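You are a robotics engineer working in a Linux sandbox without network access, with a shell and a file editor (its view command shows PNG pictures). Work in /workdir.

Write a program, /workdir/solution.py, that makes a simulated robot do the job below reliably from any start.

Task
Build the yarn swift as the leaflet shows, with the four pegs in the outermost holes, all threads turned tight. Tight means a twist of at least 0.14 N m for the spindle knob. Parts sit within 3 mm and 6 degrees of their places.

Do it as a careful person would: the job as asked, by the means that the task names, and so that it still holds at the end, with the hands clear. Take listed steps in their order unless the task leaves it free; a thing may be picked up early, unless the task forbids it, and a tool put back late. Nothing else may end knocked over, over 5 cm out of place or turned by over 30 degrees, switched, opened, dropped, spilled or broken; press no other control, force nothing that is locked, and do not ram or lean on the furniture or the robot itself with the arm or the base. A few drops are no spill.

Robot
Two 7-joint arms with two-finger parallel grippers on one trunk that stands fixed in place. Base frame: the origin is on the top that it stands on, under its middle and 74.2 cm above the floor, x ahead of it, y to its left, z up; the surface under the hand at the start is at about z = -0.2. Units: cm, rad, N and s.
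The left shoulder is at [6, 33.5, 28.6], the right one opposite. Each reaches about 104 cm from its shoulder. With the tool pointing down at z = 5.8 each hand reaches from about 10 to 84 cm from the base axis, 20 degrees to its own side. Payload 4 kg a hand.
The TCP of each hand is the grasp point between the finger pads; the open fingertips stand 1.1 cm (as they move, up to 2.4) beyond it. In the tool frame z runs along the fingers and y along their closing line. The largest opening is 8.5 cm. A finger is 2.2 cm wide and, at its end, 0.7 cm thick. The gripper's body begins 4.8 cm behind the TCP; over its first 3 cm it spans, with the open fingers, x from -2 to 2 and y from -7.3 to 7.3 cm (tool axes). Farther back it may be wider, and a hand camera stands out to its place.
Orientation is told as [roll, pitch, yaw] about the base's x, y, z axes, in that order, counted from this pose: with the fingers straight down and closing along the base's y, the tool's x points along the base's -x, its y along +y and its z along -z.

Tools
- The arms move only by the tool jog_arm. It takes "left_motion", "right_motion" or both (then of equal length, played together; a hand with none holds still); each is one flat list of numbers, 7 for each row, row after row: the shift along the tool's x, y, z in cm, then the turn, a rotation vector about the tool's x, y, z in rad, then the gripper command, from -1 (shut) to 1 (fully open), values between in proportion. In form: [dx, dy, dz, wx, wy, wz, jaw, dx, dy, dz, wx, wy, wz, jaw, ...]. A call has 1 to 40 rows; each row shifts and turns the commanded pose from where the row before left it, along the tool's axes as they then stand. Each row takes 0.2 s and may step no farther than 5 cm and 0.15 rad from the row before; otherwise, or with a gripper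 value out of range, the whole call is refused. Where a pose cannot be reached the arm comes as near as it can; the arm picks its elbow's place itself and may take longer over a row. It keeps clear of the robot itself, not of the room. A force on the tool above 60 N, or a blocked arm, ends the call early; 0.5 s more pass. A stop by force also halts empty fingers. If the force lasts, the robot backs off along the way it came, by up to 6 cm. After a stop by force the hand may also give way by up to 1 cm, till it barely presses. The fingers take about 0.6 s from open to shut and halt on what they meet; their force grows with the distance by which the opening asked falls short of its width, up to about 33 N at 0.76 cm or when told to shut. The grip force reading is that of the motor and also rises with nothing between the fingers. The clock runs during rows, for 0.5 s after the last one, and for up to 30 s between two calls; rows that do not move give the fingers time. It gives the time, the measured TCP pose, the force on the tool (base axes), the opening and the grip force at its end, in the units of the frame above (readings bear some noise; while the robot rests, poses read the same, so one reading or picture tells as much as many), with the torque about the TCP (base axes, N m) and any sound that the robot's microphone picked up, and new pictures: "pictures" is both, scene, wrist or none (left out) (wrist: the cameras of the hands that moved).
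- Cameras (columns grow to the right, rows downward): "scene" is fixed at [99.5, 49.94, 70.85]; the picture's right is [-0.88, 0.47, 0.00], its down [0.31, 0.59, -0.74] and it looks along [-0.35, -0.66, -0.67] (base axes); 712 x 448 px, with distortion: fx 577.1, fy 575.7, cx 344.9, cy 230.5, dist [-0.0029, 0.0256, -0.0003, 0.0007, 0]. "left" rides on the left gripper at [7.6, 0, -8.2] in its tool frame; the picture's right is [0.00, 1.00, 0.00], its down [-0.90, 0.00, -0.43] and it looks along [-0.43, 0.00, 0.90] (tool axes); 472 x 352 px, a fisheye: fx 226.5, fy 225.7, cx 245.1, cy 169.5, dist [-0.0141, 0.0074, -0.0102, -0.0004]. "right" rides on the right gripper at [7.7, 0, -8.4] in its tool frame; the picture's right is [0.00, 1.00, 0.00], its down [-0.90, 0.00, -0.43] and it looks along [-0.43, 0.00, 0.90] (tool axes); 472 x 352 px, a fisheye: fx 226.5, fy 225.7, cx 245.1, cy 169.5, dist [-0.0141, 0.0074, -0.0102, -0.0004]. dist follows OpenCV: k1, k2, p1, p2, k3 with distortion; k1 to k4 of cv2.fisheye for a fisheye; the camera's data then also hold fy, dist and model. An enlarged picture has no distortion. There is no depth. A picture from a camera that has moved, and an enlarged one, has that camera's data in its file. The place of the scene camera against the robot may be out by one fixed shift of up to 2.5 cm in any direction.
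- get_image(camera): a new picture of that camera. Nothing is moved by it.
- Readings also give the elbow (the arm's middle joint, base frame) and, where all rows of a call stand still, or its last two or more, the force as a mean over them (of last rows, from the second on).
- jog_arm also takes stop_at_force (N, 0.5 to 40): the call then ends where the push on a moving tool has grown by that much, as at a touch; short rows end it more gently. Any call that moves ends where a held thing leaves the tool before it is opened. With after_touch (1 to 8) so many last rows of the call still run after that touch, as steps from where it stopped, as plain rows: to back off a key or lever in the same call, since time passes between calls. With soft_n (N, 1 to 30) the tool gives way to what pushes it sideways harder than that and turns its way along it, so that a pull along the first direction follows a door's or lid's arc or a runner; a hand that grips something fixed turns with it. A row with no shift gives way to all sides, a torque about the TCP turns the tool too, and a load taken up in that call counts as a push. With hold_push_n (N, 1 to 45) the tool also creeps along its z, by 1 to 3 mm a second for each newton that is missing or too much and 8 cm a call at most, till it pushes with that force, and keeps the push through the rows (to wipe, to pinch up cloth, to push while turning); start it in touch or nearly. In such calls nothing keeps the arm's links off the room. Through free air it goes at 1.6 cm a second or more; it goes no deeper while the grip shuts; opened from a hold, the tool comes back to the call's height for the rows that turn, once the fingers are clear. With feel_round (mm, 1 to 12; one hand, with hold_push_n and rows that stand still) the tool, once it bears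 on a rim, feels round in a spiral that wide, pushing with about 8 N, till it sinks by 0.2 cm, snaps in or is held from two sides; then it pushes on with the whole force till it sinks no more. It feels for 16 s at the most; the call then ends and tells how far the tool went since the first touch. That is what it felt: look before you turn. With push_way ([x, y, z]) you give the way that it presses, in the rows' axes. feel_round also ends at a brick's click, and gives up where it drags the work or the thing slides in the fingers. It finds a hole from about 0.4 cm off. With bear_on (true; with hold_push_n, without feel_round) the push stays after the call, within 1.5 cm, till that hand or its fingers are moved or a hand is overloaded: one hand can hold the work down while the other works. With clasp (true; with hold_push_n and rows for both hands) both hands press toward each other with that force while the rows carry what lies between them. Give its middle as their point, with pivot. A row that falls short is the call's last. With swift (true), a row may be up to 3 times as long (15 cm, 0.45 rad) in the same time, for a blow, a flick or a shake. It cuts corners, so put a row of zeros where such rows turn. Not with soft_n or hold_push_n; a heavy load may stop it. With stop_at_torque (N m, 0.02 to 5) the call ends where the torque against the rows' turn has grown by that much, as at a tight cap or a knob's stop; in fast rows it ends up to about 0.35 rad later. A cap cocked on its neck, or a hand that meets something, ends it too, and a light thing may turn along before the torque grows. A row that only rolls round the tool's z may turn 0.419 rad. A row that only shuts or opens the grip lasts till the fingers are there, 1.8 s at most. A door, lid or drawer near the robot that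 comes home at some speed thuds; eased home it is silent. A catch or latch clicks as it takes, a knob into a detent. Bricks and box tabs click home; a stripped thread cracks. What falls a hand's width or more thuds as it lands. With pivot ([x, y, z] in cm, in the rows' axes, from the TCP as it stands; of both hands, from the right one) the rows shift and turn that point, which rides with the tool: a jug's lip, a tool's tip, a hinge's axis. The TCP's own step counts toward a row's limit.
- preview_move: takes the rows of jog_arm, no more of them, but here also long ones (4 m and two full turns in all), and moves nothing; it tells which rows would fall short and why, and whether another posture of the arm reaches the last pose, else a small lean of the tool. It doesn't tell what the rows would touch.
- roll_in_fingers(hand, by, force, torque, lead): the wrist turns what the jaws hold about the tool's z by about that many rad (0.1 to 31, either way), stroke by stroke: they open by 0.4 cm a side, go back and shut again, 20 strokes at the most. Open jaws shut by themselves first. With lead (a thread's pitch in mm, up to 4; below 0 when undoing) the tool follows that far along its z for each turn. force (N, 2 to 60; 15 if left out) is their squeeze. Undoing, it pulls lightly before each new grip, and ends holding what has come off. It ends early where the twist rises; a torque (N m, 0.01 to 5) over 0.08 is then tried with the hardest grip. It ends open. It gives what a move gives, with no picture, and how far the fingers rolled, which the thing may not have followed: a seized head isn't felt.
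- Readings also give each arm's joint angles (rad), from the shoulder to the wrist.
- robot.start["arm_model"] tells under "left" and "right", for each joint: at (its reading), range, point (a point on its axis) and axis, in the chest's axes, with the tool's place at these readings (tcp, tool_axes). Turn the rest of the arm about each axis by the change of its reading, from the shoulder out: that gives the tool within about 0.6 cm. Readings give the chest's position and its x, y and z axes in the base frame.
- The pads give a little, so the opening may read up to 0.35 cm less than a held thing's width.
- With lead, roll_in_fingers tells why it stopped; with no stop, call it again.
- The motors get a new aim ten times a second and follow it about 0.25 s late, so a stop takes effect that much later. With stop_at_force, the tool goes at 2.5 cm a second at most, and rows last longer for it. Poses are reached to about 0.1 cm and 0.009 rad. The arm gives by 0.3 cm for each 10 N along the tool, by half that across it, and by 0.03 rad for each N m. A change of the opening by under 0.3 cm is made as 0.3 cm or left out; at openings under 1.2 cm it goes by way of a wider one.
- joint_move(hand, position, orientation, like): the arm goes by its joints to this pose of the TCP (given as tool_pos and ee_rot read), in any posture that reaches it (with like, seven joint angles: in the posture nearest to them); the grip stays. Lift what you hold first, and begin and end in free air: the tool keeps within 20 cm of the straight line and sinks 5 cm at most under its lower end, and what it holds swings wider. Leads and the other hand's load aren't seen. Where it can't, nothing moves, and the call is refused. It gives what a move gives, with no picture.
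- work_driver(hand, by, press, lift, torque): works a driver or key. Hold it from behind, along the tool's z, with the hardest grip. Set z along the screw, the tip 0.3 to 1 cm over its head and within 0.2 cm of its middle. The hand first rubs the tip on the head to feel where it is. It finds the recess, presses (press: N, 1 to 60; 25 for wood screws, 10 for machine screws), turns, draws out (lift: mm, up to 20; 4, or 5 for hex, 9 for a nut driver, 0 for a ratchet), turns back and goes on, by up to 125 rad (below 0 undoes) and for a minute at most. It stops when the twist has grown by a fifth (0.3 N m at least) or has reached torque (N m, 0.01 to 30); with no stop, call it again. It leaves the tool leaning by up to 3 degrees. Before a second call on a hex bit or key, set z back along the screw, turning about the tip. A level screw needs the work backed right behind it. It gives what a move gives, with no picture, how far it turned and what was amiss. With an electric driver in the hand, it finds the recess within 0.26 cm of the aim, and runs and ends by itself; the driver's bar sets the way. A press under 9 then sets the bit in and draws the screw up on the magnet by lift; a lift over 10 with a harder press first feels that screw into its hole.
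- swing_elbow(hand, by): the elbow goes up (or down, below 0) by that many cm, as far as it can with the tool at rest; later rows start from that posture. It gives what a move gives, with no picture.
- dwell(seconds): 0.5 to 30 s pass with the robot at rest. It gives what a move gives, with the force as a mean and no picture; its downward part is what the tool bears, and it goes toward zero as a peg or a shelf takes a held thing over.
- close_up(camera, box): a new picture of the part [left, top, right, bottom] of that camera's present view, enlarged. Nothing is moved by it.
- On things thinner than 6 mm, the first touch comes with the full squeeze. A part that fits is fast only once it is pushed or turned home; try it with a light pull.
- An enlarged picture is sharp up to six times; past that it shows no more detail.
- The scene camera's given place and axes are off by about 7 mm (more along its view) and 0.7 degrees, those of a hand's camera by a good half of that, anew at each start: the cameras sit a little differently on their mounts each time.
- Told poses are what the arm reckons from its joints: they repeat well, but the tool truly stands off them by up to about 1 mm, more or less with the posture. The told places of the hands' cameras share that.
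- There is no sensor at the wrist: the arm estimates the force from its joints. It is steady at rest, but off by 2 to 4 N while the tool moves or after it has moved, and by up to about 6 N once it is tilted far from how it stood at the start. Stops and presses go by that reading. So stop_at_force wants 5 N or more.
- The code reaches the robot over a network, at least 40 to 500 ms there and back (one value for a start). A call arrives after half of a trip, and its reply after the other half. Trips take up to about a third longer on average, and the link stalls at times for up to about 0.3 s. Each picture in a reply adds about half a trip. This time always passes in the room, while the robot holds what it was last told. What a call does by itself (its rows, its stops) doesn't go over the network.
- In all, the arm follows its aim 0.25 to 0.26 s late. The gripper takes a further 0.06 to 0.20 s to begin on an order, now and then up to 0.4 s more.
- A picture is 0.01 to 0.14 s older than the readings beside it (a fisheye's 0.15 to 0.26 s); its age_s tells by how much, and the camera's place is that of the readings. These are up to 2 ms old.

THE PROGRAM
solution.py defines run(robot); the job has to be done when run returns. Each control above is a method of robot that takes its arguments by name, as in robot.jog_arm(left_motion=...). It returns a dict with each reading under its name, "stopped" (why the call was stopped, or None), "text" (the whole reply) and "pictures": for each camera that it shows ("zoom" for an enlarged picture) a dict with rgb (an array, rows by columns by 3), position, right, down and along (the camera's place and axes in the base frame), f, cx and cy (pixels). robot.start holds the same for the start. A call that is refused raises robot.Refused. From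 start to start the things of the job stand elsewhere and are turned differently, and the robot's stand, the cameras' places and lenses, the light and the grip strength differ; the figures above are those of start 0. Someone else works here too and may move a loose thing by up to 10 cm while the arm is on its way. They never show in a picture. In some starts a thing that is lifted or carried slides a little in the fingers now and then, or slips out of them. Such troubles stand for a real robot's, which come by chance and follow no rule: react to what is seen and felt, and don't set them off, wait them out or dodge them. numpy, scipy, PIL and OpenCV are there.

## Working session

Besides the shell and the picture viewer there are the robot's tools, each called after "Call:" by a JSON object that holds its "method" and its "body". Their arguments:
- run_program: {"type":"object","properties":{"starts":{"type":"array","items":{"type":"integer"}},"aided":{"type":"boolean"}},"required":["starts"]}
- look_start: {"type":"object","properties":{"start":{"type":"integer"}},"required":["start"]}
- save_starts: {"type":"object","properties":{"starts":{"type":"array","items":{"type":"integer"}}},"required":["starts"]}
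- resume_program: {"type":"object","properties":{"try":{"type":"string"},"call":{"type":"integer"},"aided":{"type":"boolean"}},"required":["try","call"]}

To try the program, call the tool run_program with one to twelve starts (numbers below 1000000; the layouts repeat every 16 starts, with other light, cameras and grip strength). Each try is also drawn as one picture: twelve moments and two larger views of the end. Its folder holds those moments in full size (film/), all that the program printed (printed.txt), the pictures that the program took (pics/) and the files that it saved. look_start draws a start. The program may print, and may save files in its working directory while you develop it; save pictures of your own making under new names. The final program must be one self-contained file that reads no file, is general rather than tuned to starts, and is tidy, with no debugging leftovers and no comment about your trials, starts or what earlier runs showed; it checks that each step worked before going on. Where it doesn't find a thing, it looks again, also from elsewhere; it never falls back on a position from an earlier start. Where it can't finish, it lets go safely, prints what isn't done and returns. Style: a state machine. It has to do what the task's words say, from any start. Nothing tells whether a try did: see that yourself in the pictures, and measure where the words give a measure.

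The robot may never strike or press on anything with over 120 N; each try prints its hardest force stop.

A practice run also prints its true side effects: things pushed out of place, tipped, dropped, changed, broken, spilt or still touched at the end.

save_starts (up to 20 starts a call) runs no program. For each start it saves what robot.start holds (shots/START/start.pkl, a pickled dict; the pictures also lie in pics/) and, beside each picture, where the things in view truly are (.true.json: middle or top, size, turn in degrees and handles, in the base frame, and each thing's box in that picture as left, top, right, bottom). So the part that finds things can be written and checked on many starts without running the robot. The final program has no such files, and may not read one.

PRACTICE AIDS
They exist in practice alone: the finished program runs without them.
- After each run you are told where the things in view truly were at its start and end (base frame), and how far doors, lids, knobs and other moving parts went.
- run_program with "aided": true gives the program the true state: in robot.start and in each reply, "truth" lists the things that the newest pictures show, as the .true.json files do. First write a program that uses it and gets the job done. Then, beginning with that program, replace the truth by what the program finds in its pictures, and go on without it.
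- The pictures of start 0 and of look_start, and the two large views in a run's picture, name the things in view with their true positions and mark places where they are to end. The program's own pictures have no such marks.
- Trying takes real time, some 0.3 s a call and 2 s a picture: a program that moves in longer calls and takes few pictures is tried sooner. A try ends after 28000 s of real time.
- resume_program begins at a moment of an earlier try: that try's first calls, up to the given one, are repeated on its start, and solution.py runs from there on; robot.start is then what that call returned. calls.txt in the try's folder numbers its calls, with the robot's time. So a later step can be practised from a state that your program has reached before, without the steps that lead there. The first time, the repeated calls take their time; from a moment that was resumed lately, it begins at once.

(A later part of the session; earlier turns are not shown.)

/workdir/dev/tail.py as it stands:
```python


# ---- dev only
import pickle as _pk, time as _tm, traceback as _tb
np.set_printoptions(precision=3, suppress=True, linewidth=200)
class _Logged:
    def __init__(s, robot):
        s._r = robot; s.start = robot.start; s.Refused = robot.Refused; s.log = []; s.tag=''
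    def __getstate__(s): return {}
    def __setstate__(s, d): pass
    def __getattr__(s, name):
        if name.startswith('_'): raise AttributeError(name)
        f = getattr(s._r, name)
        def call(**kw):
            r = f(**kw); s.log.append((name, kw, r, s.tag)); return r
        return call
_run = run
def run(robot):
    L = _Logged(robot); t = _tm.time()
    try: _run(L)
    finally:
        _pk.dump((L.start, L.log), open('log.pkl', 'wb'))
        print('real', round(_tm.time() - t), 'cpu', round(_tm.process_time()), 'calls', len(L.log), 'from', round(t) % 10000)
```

View /workdir/v/a.png

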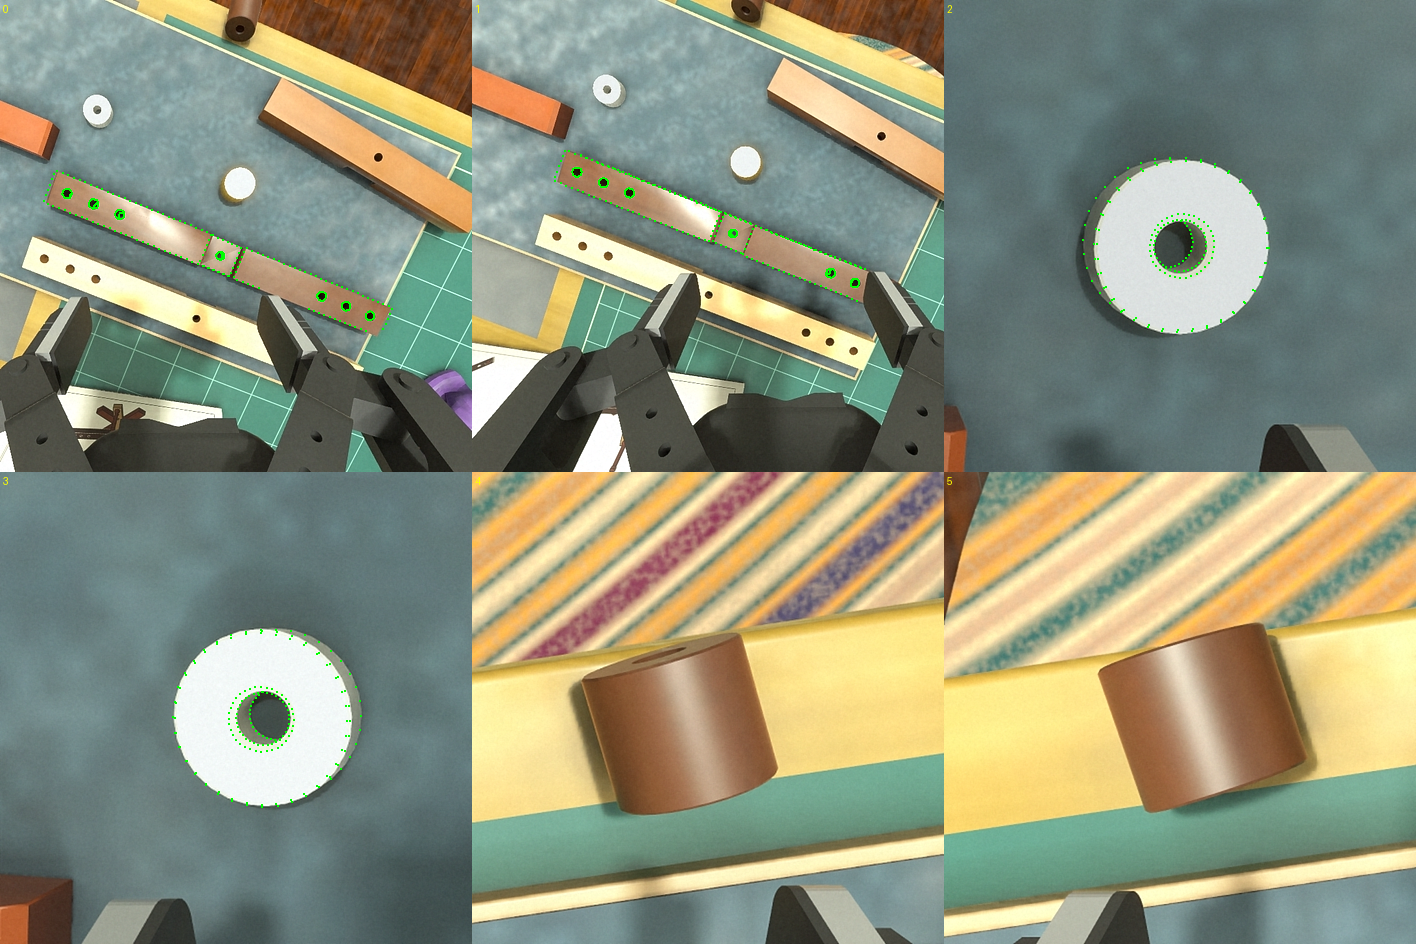

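```bash
cd /workdir && ls && cat build.sh && wc -l src/*.py dev/*.py && cat src/a_head.py src/b_shapes.py
```

```text
__pycache__
build.sh
dev
last.sh
mont.py
pics
runs
shots
solution.py
src
start0
tr.py
v
#!/bin/bash
# build.sh            final file
# build.sh dev [x.py] with logging (and an experiment that replaces run)
cd /workdir
cat src/*.py > solution.py
if [ "$1" = dev ]; then shift; cat "$@" dev/tail.py >> solution.py; else sed -i '/# dev$/d' solution.py; fi
python3 -m py_compile solution.py && wc -l solution.py
    96 src/a_head.py
   247 src/b_shapes.py
    83 src/c_view.py
    65 src/d1_calib.py
    82 src/d2_fit.py
   128 src/d3_find.py
   144 src/e_arm.py
   220 src/f_bench.py
    95 src/g_crew.py
    62 dev/common.py
    29 dev/e1.py
    14 dev/e2.py
    45 dev/e3.py
    28 dev/e4.py
    35 dev/e5.py
    43 dev/e6.py
    17 dev/e7.py
    23 dev/e8.py
    51 dev/lib0.py
    59 dev/lib1.py
   125 dev/mock.py
    12 dev/t1.py
     6 dev/t10.py
    12 dev/t11.py
    17 dev/t12.py
    14 dev/t13.py
     8 dev/t14.py
    28 dev/t15.py
    12 dev/t16.py
    10 dev/t2.py
     7 dev/t3.py
    11 dev/t4.py
    11 dev/t5.py
    15 dev/t6.py
    39 dev/t7.py
    35 dev/t8.py
    29 dev/t9.py
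    23 dev/tail.py
  1980 total
"""Build the yarn swift of the leaflet.

Order: cross foot, spacer bush, dark arm, pale arm, collar, knob, four pegs.

The hand cameras are calibrated on the board's felt. Parts are found in views from
above and measured by fitting their edges, both where they lie and in the fingers.
Lengths are in cm, angles in rad; a pose is a 4 x 4 matrix in the base frame.
"""
from collections import Counter
from dataclasses import dataclass
from functools import cached_property, lru_cache
from itertools import combinations, product

import cv2
import numpy as np
from scipy import fft
from scipy.optimize import least_squares
from scipy.spatial.transform import Rotation


class Setback(Exception):
    """A step did not work out."""


def note(*words): print(*words, file=open('notes.txt', 'a'))  # dev
# ---------------------------------------------------------------- geometry

X, Y, Z = np.eye(3)


def pose(place=(0, 0, 0), turn=(0, 0, 0)):
    """A pose from a place and a rotation vector or matrix."""
    out = np.eye(4)
    out[:3, :3] = turn if np.ndim(turn) == 2 else cv2.Rodrigues(np.array(turn, float))[0]
    out[:3, 3] = place
    return out


def inverse(frame):
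    return pose(-frame[:3, 3] @ frame[:3, :3], frame[:3, :3].T)


def apply(frame, points):
    return points @ frame[:3, :3].T + frame[:3, 3]


def shifted(frame, by):
    return pose(by) @ frame


def rotvec(frame):
    return Rotation.from_matrix(frame[:3, :3]).as_rotvec()


def norm(v):
    return np.sqrt(np.sum(np.square(v), axis=-1))


def unit(v):
    return v / (norm(v)[..., None] + 1e-12)


def compass(angle):
    return np.stack([np.cos(angle), np.sin(angle), np.zeros_like(angle)], -1)


def bearing(v):
    return np.arctan2(v[1], v[0])


def wrap(angle, period=2 * np.pi):
    return (angle + period / 2) % period - period / 2


def swing(a, b):
    """The shortest rotation vector that takes direction a to direction b."""
    axis = np.cross(a, b)
    return unit(axis) * np.arctan2(norm(axis), a @ b)


def tilt(frame):
    return np.arccos(np.clip(frame[2, 2], -1, 1))


def at_height(place, z):
    return np.array([place[0], place[1], z], float)


def tool_pose(place, heading, lean=0.0):
    """The camera side faces `heading`; the fingers lean that way from straight down."""
    ahead = compass(heading)
    x = np.cos(lean) * ahead + np.sin(lean) * Z
    z = np.sin(lean) * ahead - np.cos(lean) * Z
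    return pose(place, np.column_stack([x, np.cross(z, x), z]))


# ---------------------------------------------------------------- shapes

BOX_GRID = np.array(list(product(np.linspace(-1, 1, 5), repeat=3)))


def line(a, b, spacing=0.3):
    """An edge as rows of point and direction."""
    a, b = np.array([a, b], float)
    count = int(norm(b - a) / spacing) + 1
    points = a + np.outer((np.arange(count) + 0.5) / count, b - a)
    return np.c_[points, np.tile(unit(b - a), (count, 1))]


def ring(centre, radius, count=36):
    angles = np.arange(count) * 2 * np.pi / count
    return np.c_[centre + radius * compass(angles), compass(angles + np.pi / 2)]


def rectangle(left, right, half_width, z, spacing=0.3):
    corners = [(left, -half_width, z), (right, -half_width, z),
               (right, half_width, z), (left, half_width, z)]
    return np.vstack([line(corners[i - 1], corners[i], spacing) for i in range(4)])


def box_distance(points, middle, half):
    out = np.abs(points - middle) - half
    return norm(np.maximum(out, 0)) + np.minimum(out.max(-1), 0)


def box_skin(middle, half, spacing=1.0):
    """Points all over the faces of a box."""
    points = np.array(list(product(*[np.linspace(-1, 1, int(2 * h / spacing) + 2) for h in half])))
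    return middle + half * points[np.abs(points).max(1) == 1]


class Turned:
    """A solid of revolution about z. Its profile is a closed loop of (radius, height)."""

    def __init__(self, scale, *profile):
        self.profile = scale * np.array(profile, float)
        self.radius, self.top = self.profile.max(0)
        self.bottom = self.profile[:, 1].min()
        self.middle = Z * (self.top + self.bottom) / 2
        self.half = np.array([self.radius, self.radius, (self.top - self.bottom) / 2])
        self.rings = np.vstack([ring(z * Z, r) for r, z in self.profile if r > 0])
        self.skin = np.vstack([ring(z * Z, r, 8)[:, :3] for a, b in self.walls()
                               for r, z in np.linspace(a, b, int(norm(b - a)) + 2)])

    def walls(self):
        return zip(self.profile, np.roll(self.profile, -1, axis=0))

    def edges(self, eye):
        found = [self.rings]
        for (r0, z0), (r1, z1) in self.walls():
            if z1 - z0 < 0.25:
                continue
            cosine = (r0 + (r1 - r0) * (eye[2] - z0) / (z1 - z0)) / (norm(eye[:2]) + 1e-9)
            if abs(cosine) < 0.95:
                for out in compass(bearing(eye) + np.arccos(cosine) * np.array([-1, 1])):
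                    found.append(line(r0 * out + z0 * Z, r1 * out + z1 * Z, 0.12))
        return np.vstack(found)

    def distance(self, points):
        at = np.c_[norm(points[:, :2]) + 1e-6, points[:, 2]]
        nearest, inside = np.full(len(at), np.inf), np.zeros(len(at), bool)
        for a, b in self.walls():
            if a[0] > 0 or b[0] > 0:
                share = np.clip((at - a) @ (b - a) / norm(b - a) ** 2, 0, 1)
                nearest = np.minimum(nearest, norm(at - a - np.outer(share, b - a)))
            if a[1] != b[1]:
                crossing = a[0] + (at[:, 1] - a[1]) * (b[0] - a[0]) / (b[1] - a[1])
                inside ^= ((a[1] > at[:, 1]) != (b[1] > at[:, 1])) & (at[:, 0] < crossing)
        return np.where(inside, -nearest, nearest)


class Bar:
    """A bar along x, with holes (place, radius) and a half-lap notch above (1) or below (-1)."""

    def __init__(self, scale, length, notch, holes):
        self.half = scale * np.array([length / 2, 1.8, 1.0])
        self.middle, self.bottom, self.top = scale * Z, 0.0, 2.0 * scale
        self.notch, self.holes = notch, scale * np.reshape(holes, (-1, 2))
        self.lap, self.mouth = 1.84 * scale, 2.04 * scale
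        self.skin = box_skin(self.middle, self.half)
        self.skin = self.skin[self.distance(self.skin) < 0.01]
        end, side, mid = self.half
        cut_face, whole_face = mid + notch * mid, mid - notch * mid
        found = [rectangle(-end, end, side, whole_face), rectangle(-self.lap, self.lap, side, mid),
                 rectangle(-end, -self.mouth, side, cut_face), rectangle(self.mouth, end, side, cut_face)]
        for place, radius in self.holes:
            for z in (whole_face, cut_face if place else mid):
                found.append(ring(place * X + z * Z, radius))
        self.lines = np.vstack(found)

    def edges(self, eye):
        return self.lines

    def distance(self, points):
        lap = box_distance(points, self.middle * (1 + self.notch), (self.lap, 9, self.half[2]))
        out = np.maximum(box_distance(points, self.middle, self.half), -lap)
        for place, radius in self.holes:
            out = np.maximum(out, radius - np.hypot(points[:, 0] - place, points[:, 1]))
        return out


class Block:
    """A plain box whose top face has an outline, and a rim inside that if given."""

    def __init__(self, scale, length, width, bottom, top, rim=0.0):
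        self.bottom, self.top = scale * bottom, scale * top
        self.middle = Z * (self.top + self.bottom) / 2
        self.half = scale * np.array([length, width, top - bottom]) / 2
        self.skin = self.middle + self.half * BOX_GRID
        x, y, _ = self.half
        self.lines = np.vstack([rectangle(inset - x, x - inset, y - inset, self.top, x / 60 + 0.2)
                                for inset in {0.0, rim * scale}])

    def edges(self, eye):
        return self.lines

    def distance(self, points):
        return box_distance(points, self.middle, self.half)


class Group:
    """Bodies that move as one."""

    def __init__(self, *bodies):
        self.bodies = bodies
        self.skin = np.vstack([body.skin for body in bodies])
        self.half = np.ptp(self.skin, axis=0) / 2
        self.middle = self.skin.min(0) + self.half

    def edges(self, eye):
        return np.vstack([body.edges(eye) for body in self.bodies])

    def distance(self, points):
        return np.min([body.distance(points) for body in self.bodies], axis=0)


def kit(scale):
    """The shapes of the kit. A part's origin is the middle of the face that it sits on."""
    bore = [(0, 0.45)]
    holes = bore + [(side * place, 0.5) for side in (-1, 1) for place in (12, 15, 18)]

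    def sleeve(radius, height):
        return Turned(scale, (0.55, 0), (radius, 0), (radius, height - 0.04), (radius - 0.04, height),
                      (0.55, height), (0.45, height - 0.1), (0.45, 0.1))

    rack = Body(Block(scale, 3.6, 27, 0, 2), pose(37.25 * scale * X))
    spindle = Turned(scale, (0, 1), (0.4, 1), (0.4, 9.1), (0.295, 9.2), (0, 9.2))
    return {
        "board": Group(Body(Block(scale, 82, 33, -1, 0, rim=0.4), pose()), rack),
        "base": Group(Body(Bar(scale, 26, 1, []), pose()), Body(spindle, pose())),
        "spindle": spindle,
        "cross foot": Bar(scale, 26, -1, bore),
        "dark arm": Bar(scale, 40, 1, holes),
        "pale arm": Bar(scale, 40, -1, holes),
        "bush": sleeve(1.59, 2.8),
        "collar": sleeve(1.5, 1.0),
        "knob": Turned(scale, (0.45, 0), (1.66, 0), (1.66, 2.14), (1.6, 2.2), (0, 2.2), (0, 1.6), (0.45, 1.6)),
        "peg": Turned(scale, (0, -1.6), (0.37, -1.6), (0.47, -1.5), (0.47, 0), (1.1, 0), (1.1, 0.3),
                      (0.7, 1.25), (0.7, 7.9), (0.95, 9.05), (0.5, 9.6), (0, 9.6)),
    }


@dataclass(eq=False)
class Body:
    """A shape at a pose. `support` is the share of its edges that pictures bore out."""
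    shape: object
    pose: np.ndarray
    support: float = 0.0
    growth: float = 1.0

    @property
    def place(self):
        return self.pose[:3, 3]

    @property
    def middle(self):
        return apply(self.pose, self.shape.middle)

    @property
    def skin(self):
        return apply(self.pose, self.shape.skin)

    def solids(self):
        if not isinstance(self.shape, Group):
            return [self]
        return [solid for body in self.shape.bodies for solid in body.at(self.pose @ body.pose).solids()]

    def at(self, frame):
        return Body(self.shape, frame)

    def edges(self, eye):
        local = self.shape.edges(apply(inverse(self.pose), eye))
        return np.c_[apply(self.pose, local[:, :3]), local[:, 3:] @ self.pose[:3, :3].T]

    def distance(self, points):
        local = apply(inverse(self.pose), points)
        out = box_distance(local, self.shape.middle, self.shape.half)
        near = out < 1.0
        if near.any():
            out[near] = self.shape.distance(local[near])
        return out


def distance_to(bodies, points, limit=3.0):
    """How far the points are from the nearest of the bodies, up to a limit."""
    out = np.full(points.shape[:-1], limit)
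    low, high = points.reshape(-1, 3).min(0) - limit, points.reshape(-1, 3).max(0) + limit
    for body in bodies:
        half = np.abs(body.pose[:3, :3]) @ body.shape.half
        if np.all(body.middle + half > low) and np.all(body.middle - half < high):
            out = np.minimum(out, body.distance(points))
    return out


def fingertip(gap):
    """How far the fingertips stand beyond the TCP."""
    return np.sqrt(5.715 ** 2 - (gap / 2 - 0.55) ** 2) - 3.255


def hand_boxes(gap):
    """The hand as boxes (middle, half size) in the tool frame: fingers, palm, cameras, wrist."""
    tip, side = fingertip(gap), gap / 2
    spans = [((-1.1, 1.1), (side, side + 0.75), (tip - 0.7, tip)),
             ((-1.1, 1.1), (side, side + 1.4), (tip - 3.8, tip - 0.7)),
             ((-1.8, 1.8), (side, side + 3.3), (tip - 5.0, tip - 3.8)),
             ((-1.9, 1.9), (side * 0.6, side * 0.6 + 4.7), (-4.8, tip - 5.0))]
    spans = [(x, both, z) for x, y, z in spans for both in (y, (-y[1], -y[0]))]
    spans += [((-2.0, 2.0), (-7.0, 7.0), (-9.0, -4.8)),
              ((4.0, 9.9), (-1.4, 1.4), (-11.5, -8.2)),
              ((-5.6, -3.0), (-1.9, 1.9), (-12.0, -8.1)),
              ((3.0, 8.1), (-4.8, 4.8), (-16.5, -14.1)),
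              ((-3.8, 3.8), (-3.8, 3.8), (-34.0, -9.8))]
    return [(np.mean(s, 1), np.ptp(s, axis=1) / 2) for s in np.array(spans)]


@lru_cache(maxsize=None)
def hand_skin(gap):
    """Points all over the fingers, and all over the rest of the hand."""
    boxes = hand_boxes(gap)
    return (np.vstack([box_skin(*box, 1.2) for box in boxes[:4]]),
            np.vstack([box_skin(*box, 2.0) for box in boxes[4:]]))
```

```bash
cd /workdir && cat src/c_view.py src/d1_calib.py src/d2_fit.py
```

```text
# ---------------------------------------------------------------- pictures

class View:
    """A hand camera's picture. `fix` corrects the told pose of the camera."""

    def __init__(self, picture, fix, tool, gap):
        self.rgb = picture["rgb"].astype(np.float32)
        axes = np.column_stack([picture[k] for k in ("right", "down", "along")])
        self.told = pose(picture["position"], Rotation.from_matrix(axes).as_matrix())
        self.pose = self.told @ fix
        self.focal = np.array([picture["f"], picture.get("fy", picture["f"])])
        self.centre = np.array([picture["cx"], picture["cy"]]) - 0.5
        self.fisheye = picture["dist"] if picture.get("model") == "fisheye" else None
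        self.tool, self.gap = tool, gap

    def project(self, points):
        """Pixels of points, and which of them lie within the picture."""
        local = apply(inverse(self.pose), np.asarray(points, float))
        off_axis = norm(local[..., :2]) + 1e-9
        angle = np.arctan2(off_axis, local[..., 2])
        if self.fisheye is None:
            radius = np.tan(np.minimum(angle, 1.4))
        else:
            a = np.minimum(angle, 1.3)
            radius = a * (1 + a * a * np.polyval(self.fisheye[::-1], a * a))
        pixels = self.centre + self.focal * local[..., :2] * (radius / off_axis)[..., None]
        size = np.array(self.rgb.shape[1::-1])
        return pixels, (angle < 1.02) & np.all((pixels > 2) & (pixels < size - 3), axis=-1)

    def sample(self, pixels, image=None):
        return cv2.remap(self.rgb if image is None else image, pixels.astype(np.float32), None,
                         cv2.INTER_LINEAR, borderMode=cv2.BORDER_REPLICATE)

    @cached_property
    def open_area(self):
        """1 where the picture shows something other than the hand itself."""
        mask = np.ones(self.rgb.shape[:2], np.uint8)
        for middle, half in hand_boxes(self.gap)[:9]:
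            pixels, _ = self.project(apply(self.tool, middle + half * BOX_GRID))
            cv2.fillConvexPoly(mask, cv2.convexHull(pixels.round().astype(np.int32)), 0)
        return mask

    @cached_property
    def slopes(self):
        """The colours' gradients along columns and rows, in units of what grain and texture give."""
        smooth = blur(np.sqrt(self.rgb + 12), 1.3 if self.fisheye is None else 0.6)
        slopes = [cv2.Scharr(smooth, -1, *order) for order in ((1, 0), (0, 1))]
        size = np.hypot(norm(slopes[0]), norm(slopes[1]))
        grain = 2 * np.percentile(size[20:200, 100:-100], 35) + 0.5
        return [slope * self.open_area[..., None] / np.float32(grain) for slope in slopes]

    def shows(self, points):
        """Pixels of points, and which are neither outside the picture nor behind the hand."""
        pixels, inside = self.project(points)
        index = np.where(inside[..., None], pixels, 0).astype(int)
        return pixels, inside & (self.open_area[index[..., 1], index[..., 0]] > 0)

    def merit(self, points):
        """Greater where the points are seen from near and from straight above."""
        sight = self.pose[:3, 3] - points
        return 30 * np.maximum(sight[..., 2], 0) ** 3 / norm(sight) ** 4

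    def from_above(self, points):
        """The picture redrawn on a grid of points, and where that is valid."""
        pixels, valid = self.shows(points)
        return self.sample(pixels), valid


def grid(frame, half_x, half_y, step):
    """Points on the x-y plane of a frame: rows along y, columns along x."""
    x, y = np.meshgrid(np.arange(-half_x, half_x, step), np.arange(-half_y, half_y, step))
    return apply(frame, np.dstack([x, y, np.zeros_like(x)]))


def blur(image, sigma):
    return cv2.GaussianBlur(np.asarray(image, np.float32), (0, 0), sigma)


def vertex(before, here, after):
    """Where a parabola through three samples peaks, counted from the middle one."""
    return np.clip(0.5 * (after - before) / np.maximum(2 * here - before - after, 1e-9), -1, 1)


# ---------------------------------------------------------------- camera calibration

def felt_texture(view, points, on_board):
    """The fine pattern of the felt on a grid of points; zero where there is no felt in sight."""
    image, valid = view.from_above(points)
    valid &= on_board & (unit(view.pose[:3, 3] - points)[..., 2] > 0.62)
    if valid.sum() < 100:
        return np.zeros(valid.shape, np.float32)
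    levels = np.log(image + 10)
    blue, shade = blur(levels[..., 2] - levels[..., 0], 1), levels.mean(-1)
    felt = valid & (blue > np.percentile(blue[valid], 65) - 0.2)
    felt &= np.abs(blur(shade, 1) - blur(shade, 4)) < 0.09
    felt = cv2.erode(felt.astype(np.float32), np.ones((5, 5)))
    fine, coarse = (blur(shade * felt, s) / (blur(felt, s) + 1e-6) for s in (1, 4))
    return (fine - coarse) * felt


def felt_matches(views, board, reach, step=0.125, half=15):
    """Spots of felt seen in two views: the views' numbers and the two lines of sight."""
    points = grid(board.pose, board.shape.half[0] + 2, board.shape.half[1] + 2, step)
    on_board = board.distance(points - 0.45 * Z) < -0.35
    textures = [felt_texture(view, points, on_board) for view in views]
    reach, matches = int(reach / step), []
    spots = [range(half + reach, n - half - reach, half) for n in on_board.shape]
    for (i, j), row, col in product(combinations(range(len(views)), 2), *spots):
        patch, window = (textures[k][row - n:row + n, col - n:col + n]
                         for k, n in ((i, half), (j, half + reach)))
        if np.mean(patch != 0) < 0.7 or np.mean(window != 0) < 0.5:
            continue
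        score = cv2.matchTemplate(window, patch, cv2.TM_CCORR_NORMED)
        _, best, _, (u, v) = cv2.minMaxLoc(score)
        if best > 0.55 and 0 < min(u, v) and max(u, v) < 2 * reach:
            shift = np.array([u + vertex(*score[v, u - 1:u + 2]), v + vertex(*score[v - 1:v + 2, u])])
            spot = points[row, col]
            twin = spot + board.pose[:3, :2] @ (shift - reach) * step
            matches.append(((i, j), (apply(inverse(views[i].pose), spot), apply(inverse(views[j].pose), twin))))
    return [np.array(column) for column in zip(*matches)]


def calibrate(views, board):
    """Correct one camera's place so that its views agree on the felt. Returns it and the felt's height."""
    told = np.array([view.told for view in views])
    height, found = board.place[2], np.zeros(6)
    for reach in (1.75, 0.5):
        matches = felt_matches(views, board.at(shifted(board.pose, (height - board.place[2]) * Z)), reach)
        if not matches or len(matches[0]) < 25:
            raise Setback("too little of the felt is in sight")
        pairs, rays = matches

        def misfit(values):
            cameras = (told @ pose(values[:3], values[3:6]))[pairs]
            eyes, ways = cameras[..., :3, 3], np.einsum("nkij,nkj->nki", cameras[..., :3, :3], rays)
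            hits = eyes + ways * ((values[6] - eyes[..., 2]) / ways[..., 2])[..., None]
            return np.r_[(hits[:, 0] - hits[:, 1])[:, :2].ravel(), 0.05 * values[:3], 2 * values[3:6]]

        values = np.r_[found, height]
        for loss, scale in (("soft_l1", 0.1), ("cauchy", 0.07)):
            values = least_squares(misfit, values, loss=loss, f_scale=scale).x
        found, height = values[:6], values[6]
        for view in views:
            view.pose = view.told @ pose(found[:3], found[3:])
    note("calib", len(pairs), values[:3], values[3:6] * 1000, height, np.median(np.abs(misfit(values))))  # dev
    return pose(found[:3], found[3:]), height


# ---------------------------------------------------------------- measuring by edges

SIGHT_STEPS = 0.04 + 14 * np.linspace(0, 1, 40) ** 2


def edges_in_sight(body, view, others, most=320):
    """Points and directions of the body's edges that nothing hides from a view."""
    eye = view.pose[:3, 3]
    points, along = np.hsplit(body.edges(eye), 2)
    keep = np.flatnonzero(view.shows(points)[1] & (norm(np.cross(unit(eye - points), along)) > 0.3))
    keep = keep[::len(keep) // (2 * most) + 1]
    if len(keep):
        sight = points[keep, None] + unit(eye - points[keep])[:, None] * SIGHT_STEPS[:, None]
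        keep = keep[(body.distance(sight).min(1) > -0.008) & (distance_to(others, sight, 0.1)[:, 4:].min(1) > 0)]
    return points[keep], along[keep]


def edge_evidence(body, view, others, reach):
    """For each edge point: the way across it, its scale, and offsets (cm) and strengths of edges nearby."""
    points, along = edges_in_sight(body, view, others)
    if len(points) < 8:
        return None
    across = unit(np.cross(along, points - view.pose[:3, 3]))
    pixels, ahead, aside = (view.project(points + 0.01 * way)[0] for way in (0, along, across))
    tangent = unit(ahead - pixels)
    normal = tangent[:, ::-1] * (1, -1)
    per_cm = np.sum((aside - pixels) * normal, axis=1) / 0.01
    count = int(reach * np.median(np.abs(per_cm))) + 4
    steps = np.arange(-count, count + 1)
    probes = pixels[:, None] + steps[:, None] * normal[:, None]
    slope = np.stack([view.sample(probes, image) for image in view.slopes], -1)
    sharp, skew = (norm(np.einsum("nmcd,nd->nmc", slope, way)) for way in (normal, tangent))
    before, here, after = sharp[:, :-2], sharp[:, 1:-1], sharp[:, 2:]
    strength = here ** 2 / (here ** 2 + 1 + 6 * skew[:, 1:-1] ** 2) * (here >= before) * (here > after)
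    strength *= 0.7 + 0.3 * here / (here + 4)
    offsets = (steps[1:-1] + vertex(before, here, after)) / per_cm[:, None]
    best = np.argsort(np.abs(offsets) / (20 * reach) - strength, axis=1)[:, :5]
    return (points, across, np.abs(per_cm),
            np.take_along_axis(offsets, best, 1), np.take_along_axis(strength, best, 1))


def fit(body, views, shift, turn, others=(), about=None, growth=0.0):
    """Move a body until its edges lie on those in the views.

    `shift`, `turn` and `growth` tell how far off it may be, along the axes of the frame `about`.
    """
    about = pose(body.middle, body.pose[:3, :3]) if about is None else about
    spread = np.r_[np.broadcast_to(shift, 3), np.broadcast_to(turn, 3), growth] + 1e-6
    relative, values = inverse(about) @ body.pose, np.zeros(7)
    reach = np.clip(2 * max(spread[:3].max(), 2 * spread[3:6].max()), 0.3, 4)
    trials = np.random.default_rng(0).normal(size=(40, 7)) * np.linspace(0, 1.1, 40)[:, None] ** 0.4
    result, last = Body(body.shape, body.pose), False
    while True:
        seen = [e for e in (edge_evidence(result, view, others, reach) for view in views) if e]
        if not seen:
            return Body(body.shape, body.pose)
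        points, across, per_cm, offsets, strength = (np.concatenate(column) for column in zip(*seen))
        frame = result.pose @ inverse(relative)
        points, across = apply(inverse(frame), points), across @ frame[:3, :3]
        lever = np.c_[across, np.cross(points, across), np.sum(points * across, axis=1)] * spread
        outer = (lever[:, :, None] * lever[:, None]).reshape(-1, 49)
        steps = trials * np.minimum(1, 0.5 * reach / (np.abs(lever).max(0) + 1e-9))
        steps = steps[:1 if last else None]
        for width in np.geomspace(reach / 4, reach / 9, 10):
            variance = width ** 2 + (0.6 / per_cm) ** 2
            miss = offsets - (steps @ lever.T)[..., None]
            match = strength * np.exp(-0.5 * miss ** 2 / variance[:, None])
            weight = 0.25 * match / (match.sum(-1, keepdims=True) + 0.2) / variance[:, None]
            stiffness = (weight.sum(-1) @ outer).reshape(-1, 7, 7) + np.eye(7)
            pull = np.sum(weight * miss, axis=-1) @ lever - (values + steps)
            steps = steps + np.linalg.solve(stiffness, pull[..., None])[..., 0]
        facing = across ** 2 + 0.001
        support = np.min(match.max(-1) @ facing / facing.sum(0), axis=1) / 2 + match.max(-1).mean(-1) / 2
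        best = np.argmax(support - 0.002 * norm(values + steps) ** 2)
        values, change = values + steps[best], steps[best] * spread
        result = Body(body.shape, frame @ pose(change[:3], change[3:6]) @ relative,
                      support[best] * min(1, len(points) / 30), 1 + change[6])
        if last or growth:
            return result
        reach, last = max(reach / 2.5, 0.15), reach < 0.4
```

```bash
cd /workdir && cat src/d3_find.py src/e_arm.py
```

```text
# ---------------------------------------------------------------- finding things

def edge_field(views, points):
    """Edges that the views show on a level grid, as complex numbers at twice their angle."""
    field, total = 0, 1e-3
    for view in views:
        image, valid = view.from_above(points)
        smooth = blur(np.sqrt(image + 12), 0.7)
        slope = cv2.Sobel(smooth, -1, 1, 0) + 1j * cv2.Sobel(smooth, -1, 0, 1)
        doubled = -np.sum(slope ** 2, axis=-1)
        weight = cv2.erode(valid.astype(np.uint8), np.ones((5, 5))) * view.merit(points)
        field, total = field + weight * doubled / (np.abs(doubled) + 12), total + weight
    return field / total


def match_outlines(bodies, views, area, half_size, step, count):
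    """Shift bodies (one shape, variously turned) to where their outlines suit the views best."""
    outlines = []
    for body in bodies:
        edges = body.edges(body.middle + (0.1, 0, 300))
        edges = edges[::len(edges) // 500 + 1]
        outlines.append(edges[body.distance(edges[:, None, :3] + np.outer((0.1, 0.9, 1.5), Z)).min(1) > 0.02])
    points = grid(shifted(area, np.median(outlines[0][:, 2]) * Z), *half_size, step)
    size = [fft.next_fast_len(n + int(norm(bodies[0].shape.half) / step)) for n in points.shape[:2]]
    soften = np.exp(-20 * np.add.outer(fft.fftfreq(size[0]) ** 2, fft.fftfreq(size[1]) ** 2))
    spectrum = (fft.fft2(edge_field(views, points), size) * soften).astype(np.complex64)
    best, which = np.zeros(points.shape[:2], np.float32), np.zeros(points.shape[:2], int)
    for number, edges in enumerate(outlines):
        template = np.zeros(size, np.complex64)
        cells = np.round(edges[:, :2] / step).astype(int)
        np.add.at(template, (cells[:, 1], cells[:, 0]), (edges[:, 3] + 1j * edges[:, 4]) ** 2 / len(edges))
        score = fft.ifft2(spectrum * fft.fft2(template).conj()).real[:best.shape[0], :best.shape[1]]
        which[score > best] = number
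        best = np.maximum(best, score)
    rows, cols = np.nonzero((best == cv2.dilate(best, np.ones((9, 9)))) & (best > 0))
    peaks = sorted(zip(best[rows, cols], rows, cols), reverse=True)[:count]
    return [(which[row, col], pose(at_height(points[row, col], area[2, 3]), area[:3, :3])
             @ bodies[which[row, col]].pose, score) for score, row, col in peaks]


def size_board(frame, scale, views, doubts, height_doubt):
    """Fit the board's pose and size, trusting the last result more each round."""
    for doubt in doubts:
        board = fit(Body(kit(scale)["board"], frame), views, (doubt, doubt, height_doubt),
                    (0, 0, doubt / 40), about=frame, growth=doubt / 40)
        frame, scale = board.pose, scale * board.growth
    return Body(kit(scale)["board"], frame, board.support), scale


def find_board(views, height, height_doubt):
    """The board and the kit's scale."""
    scales, yaws = (0.9, 0.925, 0.95, 0.975, 1.0, 1.025), np.arange(0, np.pi, 0.025)
    bodies = [Body(shape, pose(turn=yaw * Z)) for shape in (kit(s)["board"] for s in scales) for yaw in yaws]
    matches, found = match_outlines(bodies, views, pose((52, 0, height)), (55, 70), 0.5, 4), []
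    for (number, frame, score), flip, slide in product(matches, (0, np.pi), (0, 3)):
        if score > 0.75 * matches[0][2]:
            board, scale = size_board(frame @ pose(turn=flip * Z) @ pose(slide * X), scales[number // len(yaws)],
                                      views, (1.0, 0.6, 0.3 + height_doubt, 0.3), height_doubt)
            found.append((score * board.support, board, scale))
    note([(round(float(a), 2), round(float(b.support), 2)) for a, b, _ in found])  # dev
    return max(found, key=lambda entry: entry[0])[1:]


def best_views(body, views, count=4):
    """The views that show a body best."""
    points = apply(body.pose, body.shape.middle + body.shape.half * BOX_GRID[::4])
    return sorted(views, key=lambda view: -np.mean(view.merit(points) * view.shows(points)[1]))[:count]


def resting(shape, turn):
    """A body, so turned, that rests on z = 0 with its middle over the origin."""
    frame = pose(turn=turn)
    return Body(shape, shifted(frame, -at_height(apply(frame, shape.middle), apply(frame, shape.skin)[:, 2].min())))


def overlaps(body, others):
    core = apply(body.pose, 0.6 * body.shape.skin + 0.4 * body.shape.middle)
    return np.mean(distance_to(others, core) < 0) > 0.1


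# Bounds of brightness and of the log ratios of red to green and of green to blue.
RED_WOOD = (60, 0.17, 0.0), (215, 0.8, 0.8)
DARK_WOOD = (15, 0.04, -0.04), (175, 0.5, 0.4)
COLOURS = {
    "base": RED_WOOD, "cross foot": RED_WOOD, "dark arm": DARK_WOOD, "bush": DARK_WOOD,
    "pale arm": ((125, -0.05, 0.06), (270, 0.3, 0.55)),
    "collar": ((135, -0.1, -0.1), (270, 0.12, 0.14)),
    "knob": ((50, -0.07, -0.08), (270, 0.45, 1.2)),
    "peg": ((35, 0.25, 0.15), (190, 0.8, 0.9)),
}


def colour_match(kind, body, views):
    """From 0.5 to 1, by how much within the body's outline has the colour of its kind."""
    points = apply(body.pose, 0.7 * body.shape.skin + 0.3 * body.shape.middle)
    seen = [view.sample(pixels[None])[0, shown] for view in views for pixels, shown in [view.shows(points)]]
    red, green, blue = np.vstack(seen + [np.zeros(3)]).T + 8
    colours = np.c_[(red + green + blue) / 3, np.log(red / green), np.log(green / blue)]
    low, high = COLOURS[kind]
    return 0.5 + 0.5 * np.mean(np.all((colours > low) & (colours < high), axis=1))


def measure(kind, body, views, others, doubts, tilt_doubt=0.08):
    """Fit a part, trusting the last result more each round. Its support also counts the colour."""
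    half = body.shape.half
    turn = np.array((1, 1, 0) if isinstance(body.shape, Turned) else (1, 2 / half[0], 4 / half[0]))
    for doubt in doubts:
        body = fit(body, views, doubt, tilt_doubt * turn, others)
    body.support *= colour_match(kind, body, views)
    return body


def sightings(kind, shape, rolls, views, area, half_size, others, count):
    """Where a part may lie in an area, rolled about its x by one of `rolls`; the likeliest first."""
    found, long = [], shape.half.max()
    for roll in rolls:
        level = abs(np.sin(roll)) < 0.1
        yaws = [0] if level and isinstance(shape, Turned) else np.arange(0, (2 - level) * np.pi, 0.45 / long)
        rolled = resting(shape, roll * X)
        bodies = [rolled.at(pose(turn=yaw * Z) @ rolled.pose) for yaw in yaws]
        guesses = [Body(shape, frame, score)
                   for _, frame, score in match_outlines(bodies, views, area, half_size, 0.25, 10 * count)]
        guesses = [guess for guess in guesses if not overlaps(guess, others)]
        guesses.sort(key=lambda guess: -guess.support * colour_match(kind, guess, best_views(guess, views, 2)))
        found += [measure(kind, guess, best_views(guess, views), others, (0.6, 0.3)) for guess in guesses[:count]]
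    return sorted((body for body in found if not overlaps(body, others)), key=lambda body: -body.support)


# ---------------------------------------------------------------- arms

WIDE_OPEN = 8.5
WRIST = 31.0
REACH = 72.3


def split(tool):
    """A tool's attitude as the heading of its camera side and a swing from straight down."""
    lean = swing(-Z, tool[:3, 2])
    return bearing(pose(turn=-lean)[:3, :3] @ tool[:3, 0]), lean


def blend(a, b, share):
    step = inverse(a) @ b
    return a @ pose(share * step[:3, 3], share * rotvec(step))


class Arm:
    """One arm with its gripper and camera. `aim` is the commanded pose, `tool` the read one."""

    def __init__(self, robot, side):
        self.robot, self.side = robot, side
        self.sign = 1 if side == "left" else -1
        start = robot.start
        self.shoulder = np.add(start["arm_model"][side]["point"][1], start["chest position"])
        self.opening, self.fix = WIDE_OPEN, np.eye(4)
        self.read(start)
        self.aim = self.tool
        self.first_view = self.view_of(start["pictures"][side])
        self.mount = inverse(self.tool) @ self.first_view.told

    def read(self, reply):
        reading = lambda name: np.array(reply[f"{self.side}_{name}"])
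        turn = Rotation.from_euler("xyz", reading("ee_rot")).as_matrix() @ np.diag([-1, 1, -1])
        self.tool = pose(reading("tool_pos"), turn)
        self.gap, self.force = float(reading("finger_gap")), reading("force")
        self.moment, self.roll = reading("moment"), -self.sign * reading("joint angles")[6]
        return reply

    def twist(self, tool):
        """About the last joint's angle; it is zero with the camera away from the shoulder."""
        wrist = apply(tool, -WRIST * Z) - self.shoulder
        return wrap(split(tool)[0] - bearing(wrist))

    def strain(self, tool):
        """How awkward a pose is for this arm; infinite where it is out of reach."""
        wrist = apply(tool, -WRIST * Z) - self.shoulder
        stretch, twist = norm(wrist), abs(self.twist(tool))
        across = -self.sign * tool[1, 3]
        if not 30 < stretch < REACH or twist > 2.4 or across > 32:
            return np.inf
        slope = np.arcsin(wrist[2] / stretch) - np.arccos((stretch ** 2 - 785) / (62.9 * stretch))
        forearm = np.cos(slope) * compass(bearing(wrist)) + np.sin(slope) * Z
        bend = np.arccos(forearm @ tool[:3, 2])
        if bend > 1.95:
            return np.inf
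        return 0.1 * twist ** 2 + max(stretch - 66, 0) ** 2 / 30 + 3 * max(0.4 - bend, 0) + max(across - 15, 0) / 20

    def route(self, start, goals, step=4.5):
        """Poses a row apart that lead through the goals, without winding the wrist over its stop."""
        poses, twist = [start], self.twist(start)
        if start is self.aim:
            twist = self.roll + wrap(twist - self.roll)
        for goal in goals:
            origin = poses[-1]
            (heading, lean), (last_heading, last_lean) = split(origin), split(goal)
            turn = self.twist(goal) - twist
            twist += turn
            turn += wrap(last_heading - heading - turn)
            shift = goal[:3, 3] - origin[:3, 3]
            rows = int(max(norm(shift) / step, np.hypot(turn, norm(last_lean - lean)) / 0.14)) + 1
            while True:
                leg = [pose(origin[:3, 3] + k * shift, lean + k * (last_lean - lean))
                       @ tool_pose((0, 0, 0), heading + k * turn) for k in np.linspace(0, 1, rows + 1)]
                if max(norm(rotvec(inverse(a) @ b)) for a, b in zip(leg, leg[1:])) < 0.149:
                    break
                rows += 1
            poses += leg[1:]
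        return poses[1:]

    def move(self, *goals, step=4.5, opening=None, rest=0, **options):
        """Go through the goals. Returns why the robot stopped early, or None."""
        poses = self.route(self.aim, goals, step)
        poses += [poses[-1] if poses else self.aim] * rest
        return self.follow(poses or [self.aim], opening, **options)

    def go(self, *goals, **options):
        """A move that has to arrive."""
        stopped = self.move(*goals, rest=1, **options)
        if stopped:
            raise Setback(stopped)

    def follow(self, poses, opening=None, **options):
        if opening is not None:
            self.opening = np.clip(opening, 0, WIDE_OPEN)
        for first in range(0, len(poses), 40):
            path = [self.aim] + poses[first:first + 40]
            steps = [inverse(a) @ b for a, b in zip(path, path[1:])]
            rows = [[*s[:3, 3], *rotvec(s), 2 * self.opening / WIDE_OPEN - 1] for s in steps]
            motion = {f"{self.side}_motion": np.round(rows, 6).ravel().tolist()}
            stopped = self.read(self.robot.jog_arm(**motion, **options))["stopped"]
            if stopped:
                self.aim = self.tool
                return stopped
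            self.aim = blend(path[-1], self.tool, 0.3)
            if norm(path[-1][:3, 3] - self.tool[:3, 3]) > 1.5:
                self.aim = self.tool
                return "the arm fell short"
        return None

    def view_of(self, picture):
        return View(picture, self.fix, self.tool, self.gap)

    def look(self):
        return self.view_of(self.robot.get_image(camera=self.side)["pictures"][self.side])

    def close_up(self, points, margin):
        """An enlarged picture that takes in the points and a margin (cm) round them."""
        eye = self.tool @ self.mount @ self.fix
        points = np.reshape(points, (-1, 3))
        pixels, _ = self.first_view.project(apply(self.first_view.pose @ inverse(eye), points))
        size = np.array(self.first_view.rgb.shape[1::-1])
        rim = margin * self.first_view.focal[0] / norm(points - eye[:3, 3]).min()
        half = np.clip(np.ptp(pixels, axis=0).max() / 2 + rim, 40, 140)
        middle = np.clip((pixels.min(0) + pixels.max(0)) / 2, half, size - half)
        box = np.r_[middle - half, middle + half].astype(int).tolist()
        return self.view_of(self.robot.close_up(camera=self.side, box=box)["pictures"]["zoom"])

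    def viewpoint(self, point, distance, twist, lean):
        """A tool pose from which the camera looks at the point, drawn in until it is in reach."""
        tool = tool_pose(point, bearing(point - self.shoulder) + twist, lean)
        tool = shifted(tool, point - apply(tool @ self.mount, distance * Z))
        for _ in range(40):
            wrist = apply(tool, -WRIST * Z) - self.shoulder
            if norm(wrist) < REACH - 3:
                break
            tool = shifted(tool, -compass(bearing(wrist)))
        return tool

    def rest_pose(self):
        return tool_pose(self.shoulder + (40, 17 * self.sign, 7), -0.6 * self.sign)
```

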